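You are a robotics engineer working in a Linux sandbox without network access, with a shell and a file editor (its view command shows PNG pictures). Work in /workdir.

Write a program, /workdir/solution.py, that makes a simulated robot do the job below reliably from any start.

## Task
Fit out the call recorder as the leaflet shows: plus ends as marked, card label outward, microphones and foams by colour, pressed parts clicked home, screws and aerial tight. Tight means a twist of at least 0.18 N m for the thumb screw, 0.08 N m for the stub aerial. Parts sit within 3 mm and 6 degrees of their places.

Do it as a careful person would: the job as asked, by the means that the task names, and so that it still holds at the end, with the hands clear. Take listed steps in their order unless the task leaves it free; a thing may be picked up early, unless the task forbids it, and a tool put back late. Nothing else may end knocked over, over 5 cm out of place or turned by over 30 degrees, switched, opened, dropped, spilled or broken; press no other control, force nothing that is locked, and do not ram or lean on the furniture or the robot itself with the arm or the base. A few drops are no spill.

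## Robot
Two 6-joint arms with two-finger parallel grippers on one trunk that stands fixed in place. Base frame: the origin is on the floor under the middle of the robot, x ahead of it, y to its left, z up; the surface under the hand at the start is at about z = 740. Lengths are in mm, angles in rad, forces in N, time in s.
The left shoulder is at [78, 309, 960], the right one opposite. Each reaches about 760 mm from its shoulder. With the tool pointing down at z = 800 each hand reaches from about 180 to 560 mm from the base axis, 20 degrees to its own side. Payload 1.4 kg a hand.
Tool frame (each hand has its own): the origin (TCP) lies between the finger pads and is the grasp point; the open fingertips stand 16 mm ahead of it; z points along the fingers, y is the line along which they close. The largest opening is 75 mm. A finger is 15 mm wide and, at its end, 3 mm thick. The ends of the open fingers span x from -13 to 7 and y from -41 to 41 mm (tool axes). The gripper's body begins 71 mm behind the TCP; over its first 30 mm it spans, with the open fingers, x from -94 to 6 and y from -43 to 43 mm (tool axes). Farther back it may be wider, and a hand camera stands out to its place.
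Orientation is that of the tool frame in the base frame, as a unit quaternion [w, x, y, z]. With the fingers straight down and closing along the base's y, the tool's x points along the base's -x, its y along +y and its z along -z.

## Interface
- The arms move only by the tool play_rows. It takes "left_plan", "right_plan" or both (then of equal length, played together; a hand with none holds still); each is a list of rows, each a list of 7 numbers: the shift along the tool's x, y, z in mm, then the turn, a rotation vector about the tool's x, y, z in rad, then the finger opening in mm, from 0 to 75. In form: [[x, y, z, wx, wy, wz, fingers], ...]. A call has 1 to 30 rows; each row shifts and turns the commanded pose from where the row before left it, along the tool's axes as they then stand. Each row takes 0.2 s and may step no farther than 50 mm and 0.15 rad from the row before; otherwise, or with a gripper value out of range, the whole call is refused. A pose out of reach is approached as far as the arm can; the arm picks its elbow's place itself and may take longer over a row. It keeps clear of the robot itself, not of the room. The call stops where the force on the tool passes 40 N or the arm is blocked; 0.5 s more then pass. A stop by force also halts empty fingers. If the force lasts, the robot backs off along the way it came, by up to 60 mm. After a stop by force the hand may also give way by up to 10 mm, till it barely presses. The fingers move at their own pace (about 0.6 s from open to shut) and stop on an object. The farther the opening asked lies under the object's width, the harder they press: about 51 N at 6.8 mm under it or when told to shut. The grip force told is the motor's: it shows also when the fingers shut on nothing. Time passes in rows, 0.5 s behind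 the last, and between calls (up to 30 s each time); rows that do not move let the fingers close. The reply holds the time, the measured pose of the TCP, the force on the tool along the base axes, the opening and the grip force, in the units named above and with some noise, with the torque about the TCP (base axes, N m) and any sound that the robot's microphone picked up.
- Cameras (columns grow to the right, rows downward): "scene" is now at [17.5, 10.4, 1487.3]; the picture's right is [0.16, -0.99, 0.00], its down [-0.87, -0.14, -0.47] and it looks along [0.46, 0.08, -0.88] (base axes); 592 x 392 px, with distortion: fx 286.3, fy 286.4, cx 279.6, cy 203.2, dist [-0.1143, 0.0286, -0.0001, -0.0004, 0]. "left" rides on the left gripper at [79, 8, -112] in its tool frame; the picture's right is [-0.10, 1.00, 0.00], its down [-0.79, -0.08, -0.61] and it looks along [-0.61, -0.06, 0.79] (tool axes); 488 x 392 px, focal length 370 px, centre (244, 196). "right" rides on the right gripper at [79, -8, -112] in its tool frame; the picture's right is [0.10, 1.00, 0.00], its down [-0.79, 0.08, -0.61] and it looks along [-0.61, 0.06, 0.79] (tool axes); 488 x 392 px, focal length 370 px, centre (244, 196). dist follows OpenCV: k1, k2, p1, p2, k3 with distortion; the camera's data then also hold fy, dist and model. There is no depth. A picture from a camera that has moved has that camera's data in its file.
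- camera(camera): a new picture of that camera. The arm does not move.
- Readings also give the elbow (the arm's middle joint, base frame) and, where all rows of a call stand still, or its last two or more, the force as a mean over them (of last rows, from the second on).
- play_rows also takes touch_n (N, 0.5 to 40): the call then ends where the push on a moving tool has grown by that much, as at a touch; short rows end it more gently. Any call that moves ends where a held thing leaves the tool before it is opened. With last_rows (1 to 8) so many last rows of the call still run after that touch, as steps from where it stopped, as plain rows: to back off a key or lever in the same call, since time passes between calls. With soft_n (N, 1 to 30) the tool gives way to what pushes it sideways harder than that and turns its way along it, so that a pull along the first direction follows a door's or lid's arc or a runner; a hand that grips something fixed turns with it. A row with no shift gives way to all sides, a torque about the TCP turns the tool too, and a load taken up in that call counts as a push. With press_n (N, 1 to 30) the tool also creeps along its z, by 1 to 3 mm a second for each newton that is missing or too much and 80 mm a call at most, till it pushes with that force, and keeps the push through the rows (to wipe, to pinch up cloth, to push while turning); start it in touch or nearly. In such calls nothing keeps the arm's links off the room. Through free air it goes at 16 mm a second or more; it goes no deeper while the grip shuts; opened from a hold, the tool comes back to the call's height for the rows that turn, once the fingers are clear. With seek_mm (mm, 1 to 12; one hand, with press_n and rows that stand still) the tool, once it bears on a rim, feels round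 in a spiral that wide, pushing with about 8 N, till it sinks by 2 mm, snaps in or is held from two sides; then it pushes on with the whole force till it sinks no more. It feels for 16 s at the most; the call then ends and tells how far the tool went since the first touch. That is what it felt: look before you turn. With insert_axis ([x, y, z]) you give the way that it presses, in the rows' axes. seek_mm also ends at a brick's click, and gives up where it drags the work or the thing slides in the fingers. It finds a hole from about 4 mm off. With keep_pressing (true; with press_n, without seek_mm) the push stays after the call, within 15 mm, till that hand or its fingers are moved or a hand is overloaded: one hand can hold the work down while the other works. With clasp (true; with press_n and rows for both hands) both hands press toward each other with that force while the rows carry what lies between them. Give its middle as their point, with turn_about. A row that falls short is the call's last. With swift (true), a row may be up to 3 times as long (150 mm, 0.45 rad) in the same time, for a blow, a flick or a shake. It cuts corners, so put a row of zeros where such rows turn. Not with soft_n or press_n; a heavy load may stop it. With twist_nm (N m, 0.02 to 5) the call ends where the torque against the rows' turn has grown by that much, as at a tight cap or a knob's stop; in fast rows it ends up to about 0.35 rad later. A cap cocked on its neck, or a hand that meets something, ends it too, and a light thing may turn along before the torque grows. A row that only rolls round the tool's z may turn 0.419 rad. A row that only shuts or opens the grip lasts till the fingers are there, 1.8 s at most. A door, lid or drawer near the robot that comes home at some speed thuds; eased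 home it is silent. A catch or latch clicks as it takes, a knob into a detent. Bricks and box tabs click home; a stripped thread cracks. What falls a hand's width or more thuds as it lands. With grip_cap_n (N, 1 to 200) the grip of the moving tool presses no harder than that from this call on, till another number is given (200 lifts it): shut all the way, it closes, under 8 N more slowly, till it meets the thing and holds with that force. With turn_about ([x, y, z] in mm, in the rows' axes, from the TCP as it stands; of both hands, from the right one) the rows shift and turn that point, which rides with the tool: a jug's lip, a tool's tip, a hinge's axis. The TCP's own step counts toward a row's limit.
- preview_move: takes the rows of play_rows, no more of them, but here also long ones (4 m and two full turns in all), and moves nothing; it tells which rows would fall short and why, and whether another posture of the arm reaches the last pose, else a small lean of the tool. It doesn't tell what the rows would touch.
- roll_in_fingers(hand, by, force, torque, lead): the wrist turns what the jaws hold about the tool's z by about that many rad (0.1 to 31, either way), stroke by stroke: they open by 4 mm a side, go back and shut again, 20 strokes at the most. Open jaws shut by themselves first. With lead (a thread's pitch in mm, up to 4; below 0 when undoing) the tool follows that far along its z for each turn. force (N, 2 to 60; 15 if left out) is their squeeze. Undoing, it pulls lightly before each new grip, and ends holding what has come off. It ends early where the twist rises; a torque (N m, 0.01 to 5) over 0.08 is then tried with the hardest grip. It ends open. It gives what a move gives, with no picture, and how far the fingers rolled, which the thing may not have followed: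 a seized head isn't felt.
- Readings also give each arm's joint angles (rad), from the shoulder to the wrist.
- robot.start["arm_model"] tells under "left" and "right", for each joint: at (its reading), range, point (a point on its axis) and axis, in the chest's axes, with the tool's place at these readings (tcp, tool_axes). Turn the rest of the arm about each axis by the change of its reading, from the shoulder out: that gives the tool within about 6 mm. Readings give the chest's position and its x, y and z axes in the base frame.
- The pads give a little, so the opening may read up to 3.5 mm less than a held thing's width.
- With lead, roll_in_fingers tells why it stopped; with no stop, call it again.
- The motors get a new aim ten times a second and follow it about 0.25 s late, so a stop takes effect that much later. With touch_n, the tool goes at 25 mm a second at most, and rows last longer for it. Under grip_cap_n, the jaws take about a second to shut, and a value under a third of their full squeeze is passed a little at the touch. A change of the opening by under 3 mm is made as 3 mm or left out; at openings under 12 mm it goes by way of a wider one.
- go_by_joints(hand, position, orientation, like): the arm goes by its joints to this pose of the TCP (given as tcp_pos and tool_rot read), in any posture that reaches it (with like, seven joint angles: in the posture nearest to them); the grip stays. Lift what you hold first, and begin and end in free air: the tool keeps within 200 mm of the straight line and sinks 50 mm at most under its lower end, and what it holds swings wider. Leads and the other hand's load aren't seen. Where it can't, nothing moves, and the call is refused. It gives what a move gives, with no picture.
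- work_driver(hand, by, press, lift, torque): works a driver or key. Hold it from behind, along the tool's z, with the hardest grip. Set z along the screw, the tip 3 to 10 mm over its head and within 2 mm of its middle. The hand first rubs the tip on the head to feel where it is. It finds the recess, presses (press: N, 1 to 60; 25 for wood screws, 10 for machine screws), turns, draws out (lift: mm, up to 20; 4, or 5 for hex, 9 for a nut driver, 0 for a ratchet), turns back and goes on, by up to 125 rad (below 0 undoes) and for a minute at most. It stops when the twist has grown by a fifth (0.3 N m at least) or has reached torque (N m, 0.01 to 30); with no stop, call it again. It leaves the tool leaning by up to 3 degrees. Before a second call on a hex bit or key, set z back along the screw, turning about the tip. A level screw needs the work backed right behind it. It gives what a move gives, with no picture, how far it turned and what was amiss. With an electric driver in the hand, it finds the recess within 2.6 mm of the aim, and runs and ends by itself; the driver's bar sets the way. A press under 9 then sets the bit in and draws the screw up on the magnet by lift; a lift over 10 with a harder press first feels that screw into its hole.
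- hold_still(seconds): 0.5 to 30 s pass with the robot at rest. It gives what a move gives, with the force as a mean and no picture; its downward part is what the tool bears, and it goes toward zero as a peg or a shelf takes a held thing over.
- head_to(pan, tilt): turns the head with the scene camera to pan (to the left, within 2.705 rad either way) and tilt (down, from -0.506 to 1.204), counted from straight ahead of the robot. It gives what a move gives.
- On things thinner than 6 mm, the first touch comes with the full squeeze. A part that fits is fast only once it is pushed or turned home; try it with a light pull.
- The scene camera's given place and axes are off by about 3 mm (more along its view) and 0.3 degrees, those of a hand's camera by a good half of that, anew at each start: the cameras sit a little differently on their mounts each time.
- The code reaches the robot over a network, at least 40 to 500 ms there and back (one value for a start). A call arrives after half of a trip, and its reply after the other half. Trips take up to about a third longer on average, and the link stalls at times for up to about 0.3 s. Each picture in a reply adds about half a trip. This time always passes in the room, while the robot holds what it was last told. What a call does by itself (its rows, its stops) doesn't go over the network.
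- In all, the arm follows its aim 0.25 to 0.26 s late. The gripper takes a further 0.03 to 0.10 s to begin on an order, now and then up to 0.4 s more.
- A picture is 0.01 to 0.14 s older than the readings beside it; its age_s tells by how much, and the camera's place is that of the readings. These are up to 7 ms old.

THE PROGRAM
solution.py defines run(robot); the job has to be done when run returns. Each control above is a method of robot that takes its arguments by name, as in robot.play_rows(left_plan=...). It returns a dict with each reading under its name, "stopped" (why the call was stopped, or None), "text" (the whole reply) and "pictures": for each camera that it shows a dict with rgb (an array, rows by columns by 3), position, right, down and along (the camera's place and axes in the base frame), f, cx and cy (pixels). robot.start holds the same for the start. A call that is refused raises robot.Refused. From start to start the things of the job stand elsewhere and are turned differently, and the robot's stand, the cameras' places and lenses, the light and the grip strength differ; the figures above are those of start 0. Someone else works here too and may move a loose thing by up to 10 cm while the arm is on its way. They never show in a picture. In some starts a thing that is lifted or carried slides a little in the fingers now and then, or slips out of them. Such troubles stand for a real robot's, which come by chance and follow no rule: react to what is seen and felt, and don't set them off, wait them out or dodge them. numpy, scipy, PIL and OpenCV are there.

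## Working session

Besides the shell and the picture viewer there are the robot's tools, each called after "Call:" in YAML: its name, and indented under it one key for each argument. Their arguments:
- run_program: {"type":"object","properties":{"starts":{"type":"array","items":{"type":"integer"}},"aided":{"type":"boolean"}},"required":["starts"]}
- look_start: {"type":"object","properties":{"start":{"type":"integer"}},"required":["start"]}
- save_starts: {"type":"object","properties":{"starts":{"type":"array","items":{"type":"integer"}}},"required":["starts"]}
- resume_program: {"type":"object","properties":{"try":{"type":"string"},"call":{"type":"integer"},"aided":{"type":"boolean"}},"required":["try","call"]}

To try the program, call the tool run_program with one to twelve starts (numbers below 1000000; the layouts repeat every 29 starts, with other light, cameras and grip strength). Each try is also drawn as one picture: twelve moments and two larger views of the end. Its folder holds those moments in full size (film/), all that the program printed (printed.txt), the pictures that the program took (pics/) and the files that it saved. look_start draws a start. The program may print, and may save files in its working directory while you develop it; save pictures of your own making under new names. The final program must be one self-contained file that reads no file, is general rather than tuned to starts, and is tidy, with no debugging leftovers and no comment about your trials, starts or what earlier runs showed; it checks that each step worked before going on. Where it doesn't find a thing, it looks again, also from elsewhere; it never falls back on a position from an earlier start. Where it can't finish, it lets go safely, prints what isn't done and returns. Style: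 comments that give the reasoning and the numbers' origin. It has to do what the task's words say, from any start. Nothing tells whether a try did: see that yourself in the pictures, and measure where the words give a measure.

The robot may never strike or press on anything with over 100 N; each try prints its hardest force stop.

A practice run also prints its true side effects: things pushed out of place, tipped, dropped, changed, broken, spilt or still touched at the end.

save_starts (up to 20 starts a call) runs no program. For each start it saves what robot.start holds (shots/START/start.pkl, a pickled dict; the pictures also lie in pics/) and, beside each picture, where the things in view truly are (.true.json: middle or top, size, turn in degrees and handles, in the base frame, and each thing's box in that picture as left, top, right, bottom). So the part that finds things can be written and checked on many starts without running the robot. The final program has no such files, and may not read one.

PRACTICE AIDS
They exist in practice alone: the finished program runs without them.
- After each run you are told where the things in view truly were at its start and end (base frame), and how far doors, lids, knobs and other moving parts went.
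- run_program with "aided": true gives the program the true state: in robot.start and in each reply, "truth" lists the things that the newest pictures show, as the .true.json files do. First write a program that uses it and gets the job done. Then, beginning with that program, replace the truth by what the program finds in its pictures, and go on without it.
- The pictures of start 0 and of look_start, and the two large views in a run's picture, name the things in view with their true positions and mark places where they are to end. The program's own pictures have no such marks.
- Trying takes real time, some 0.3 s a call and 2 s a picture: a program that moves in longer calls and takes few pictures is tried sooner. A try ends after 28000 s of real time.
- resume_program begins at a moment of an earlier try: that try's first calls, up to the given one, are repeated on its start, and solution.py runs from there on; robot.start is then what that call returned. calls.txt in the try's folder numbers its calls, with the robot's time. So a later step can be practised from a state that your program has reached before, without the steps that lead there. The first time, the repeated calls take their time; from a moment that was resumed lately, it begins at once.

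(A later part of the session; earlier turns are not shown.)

View /workdir/tmp/inside_b.png

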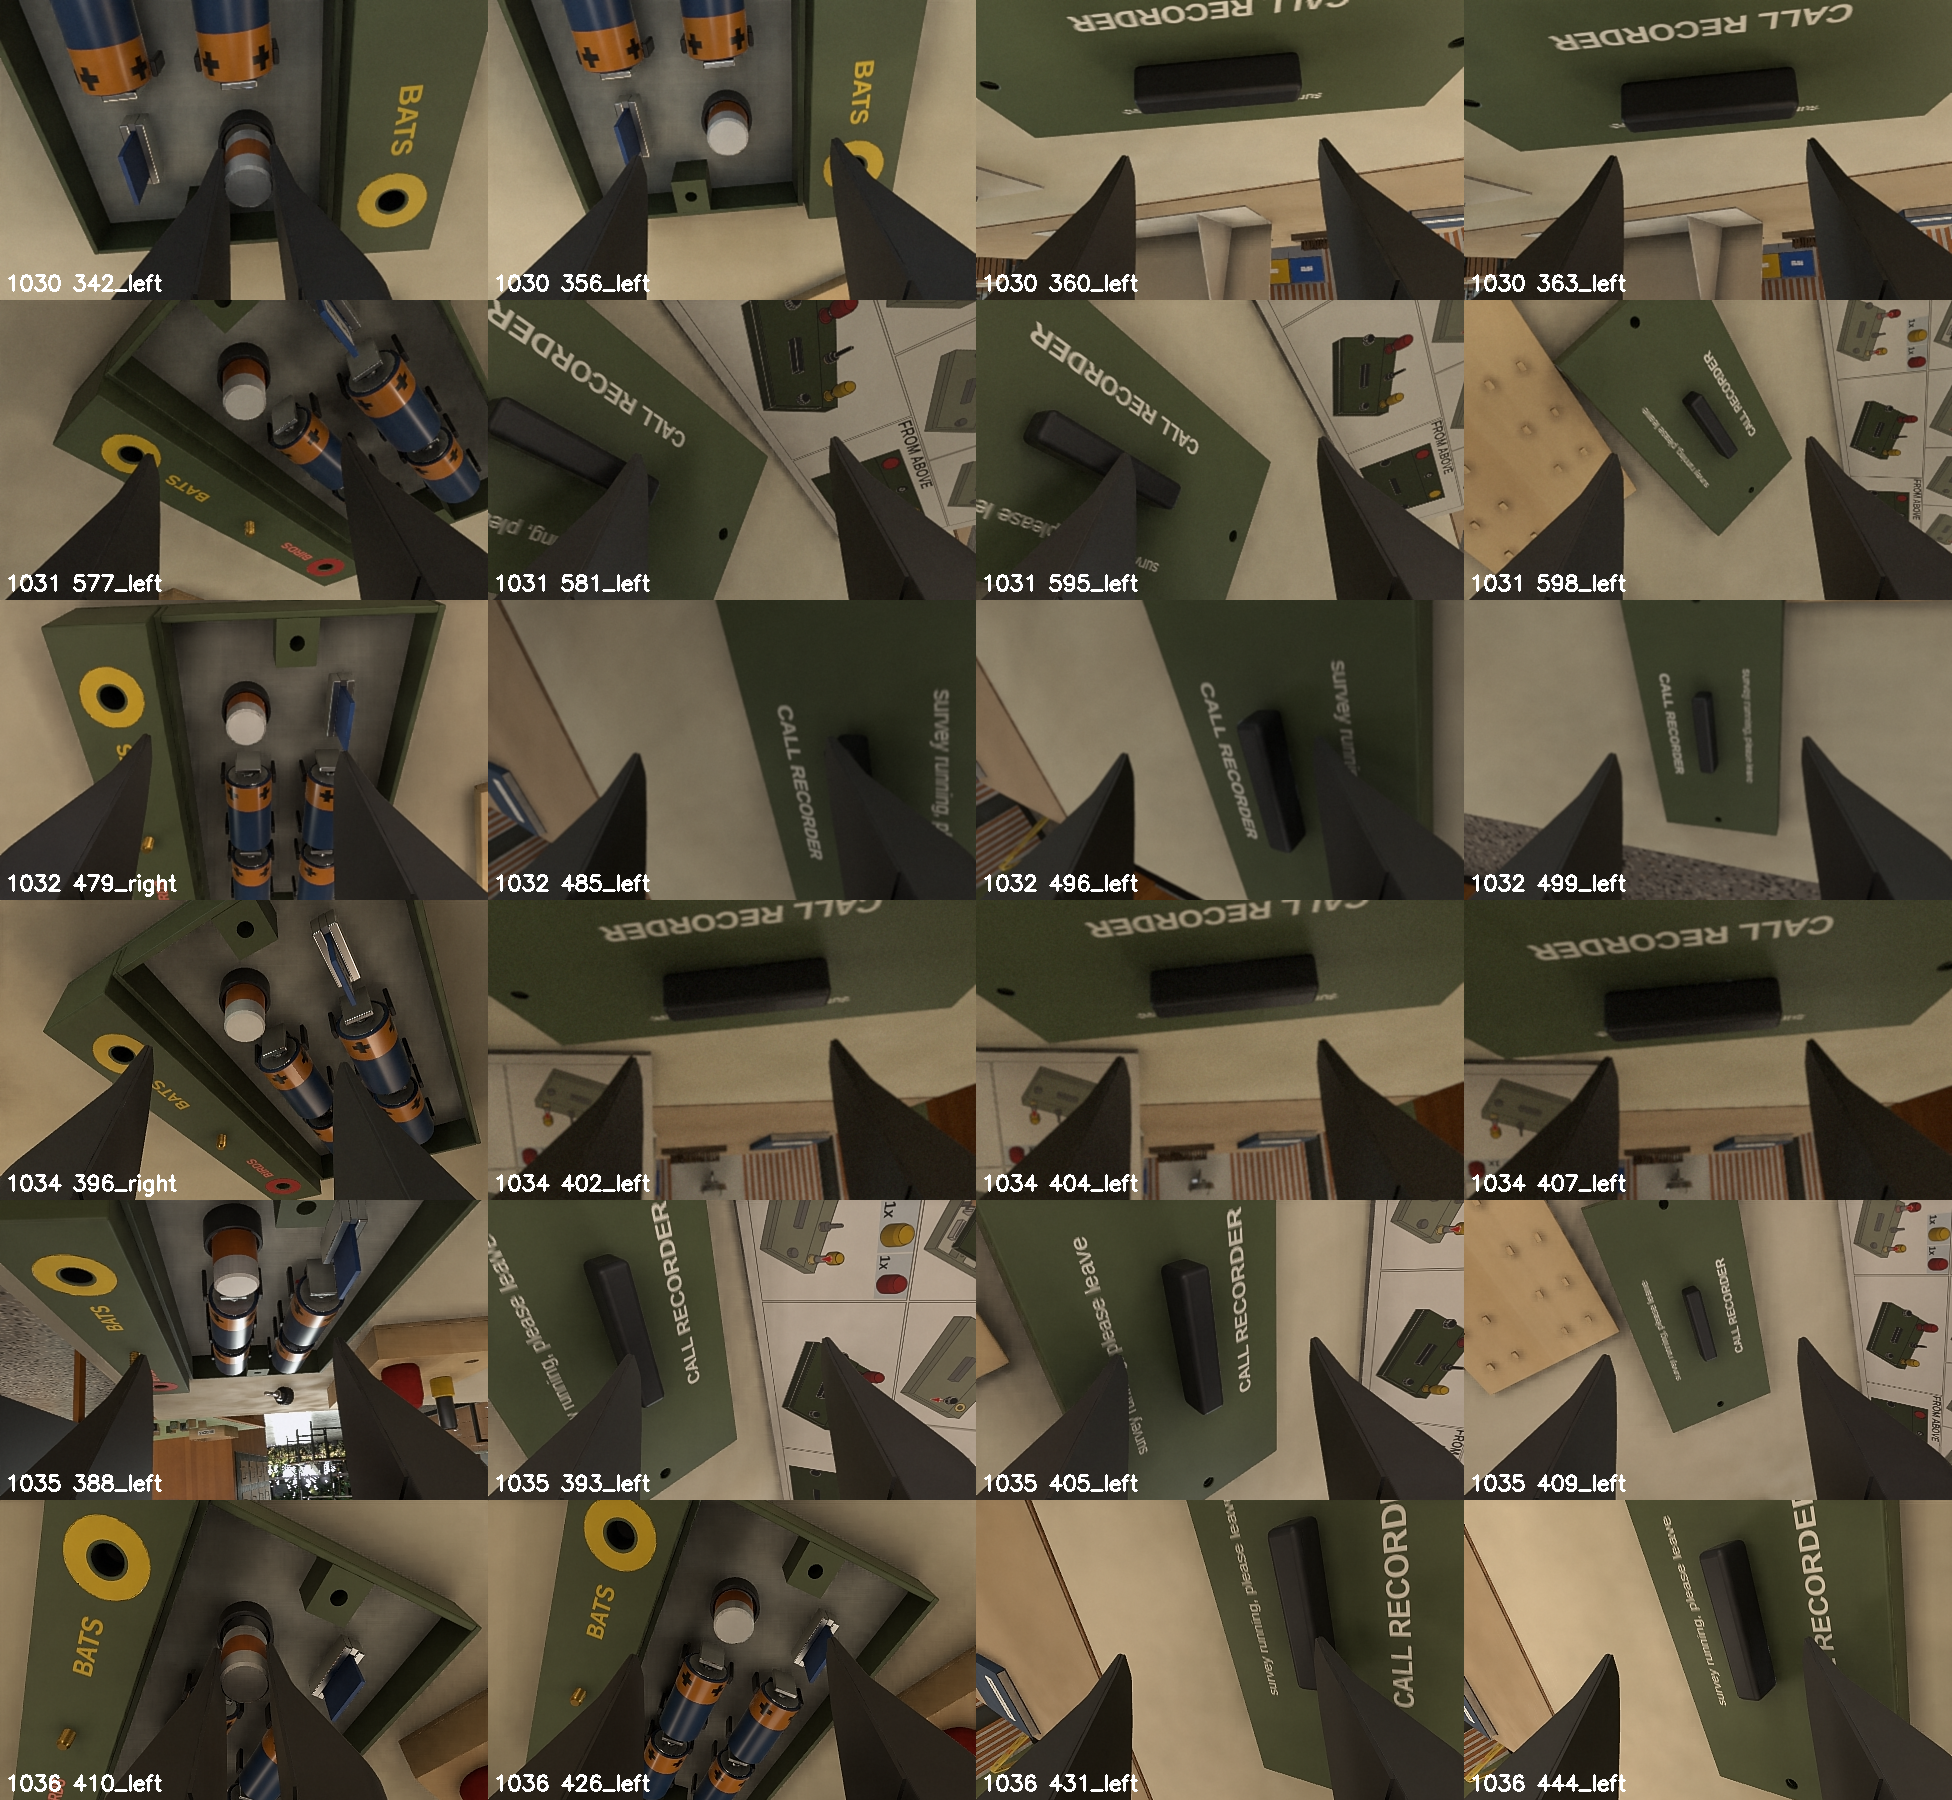

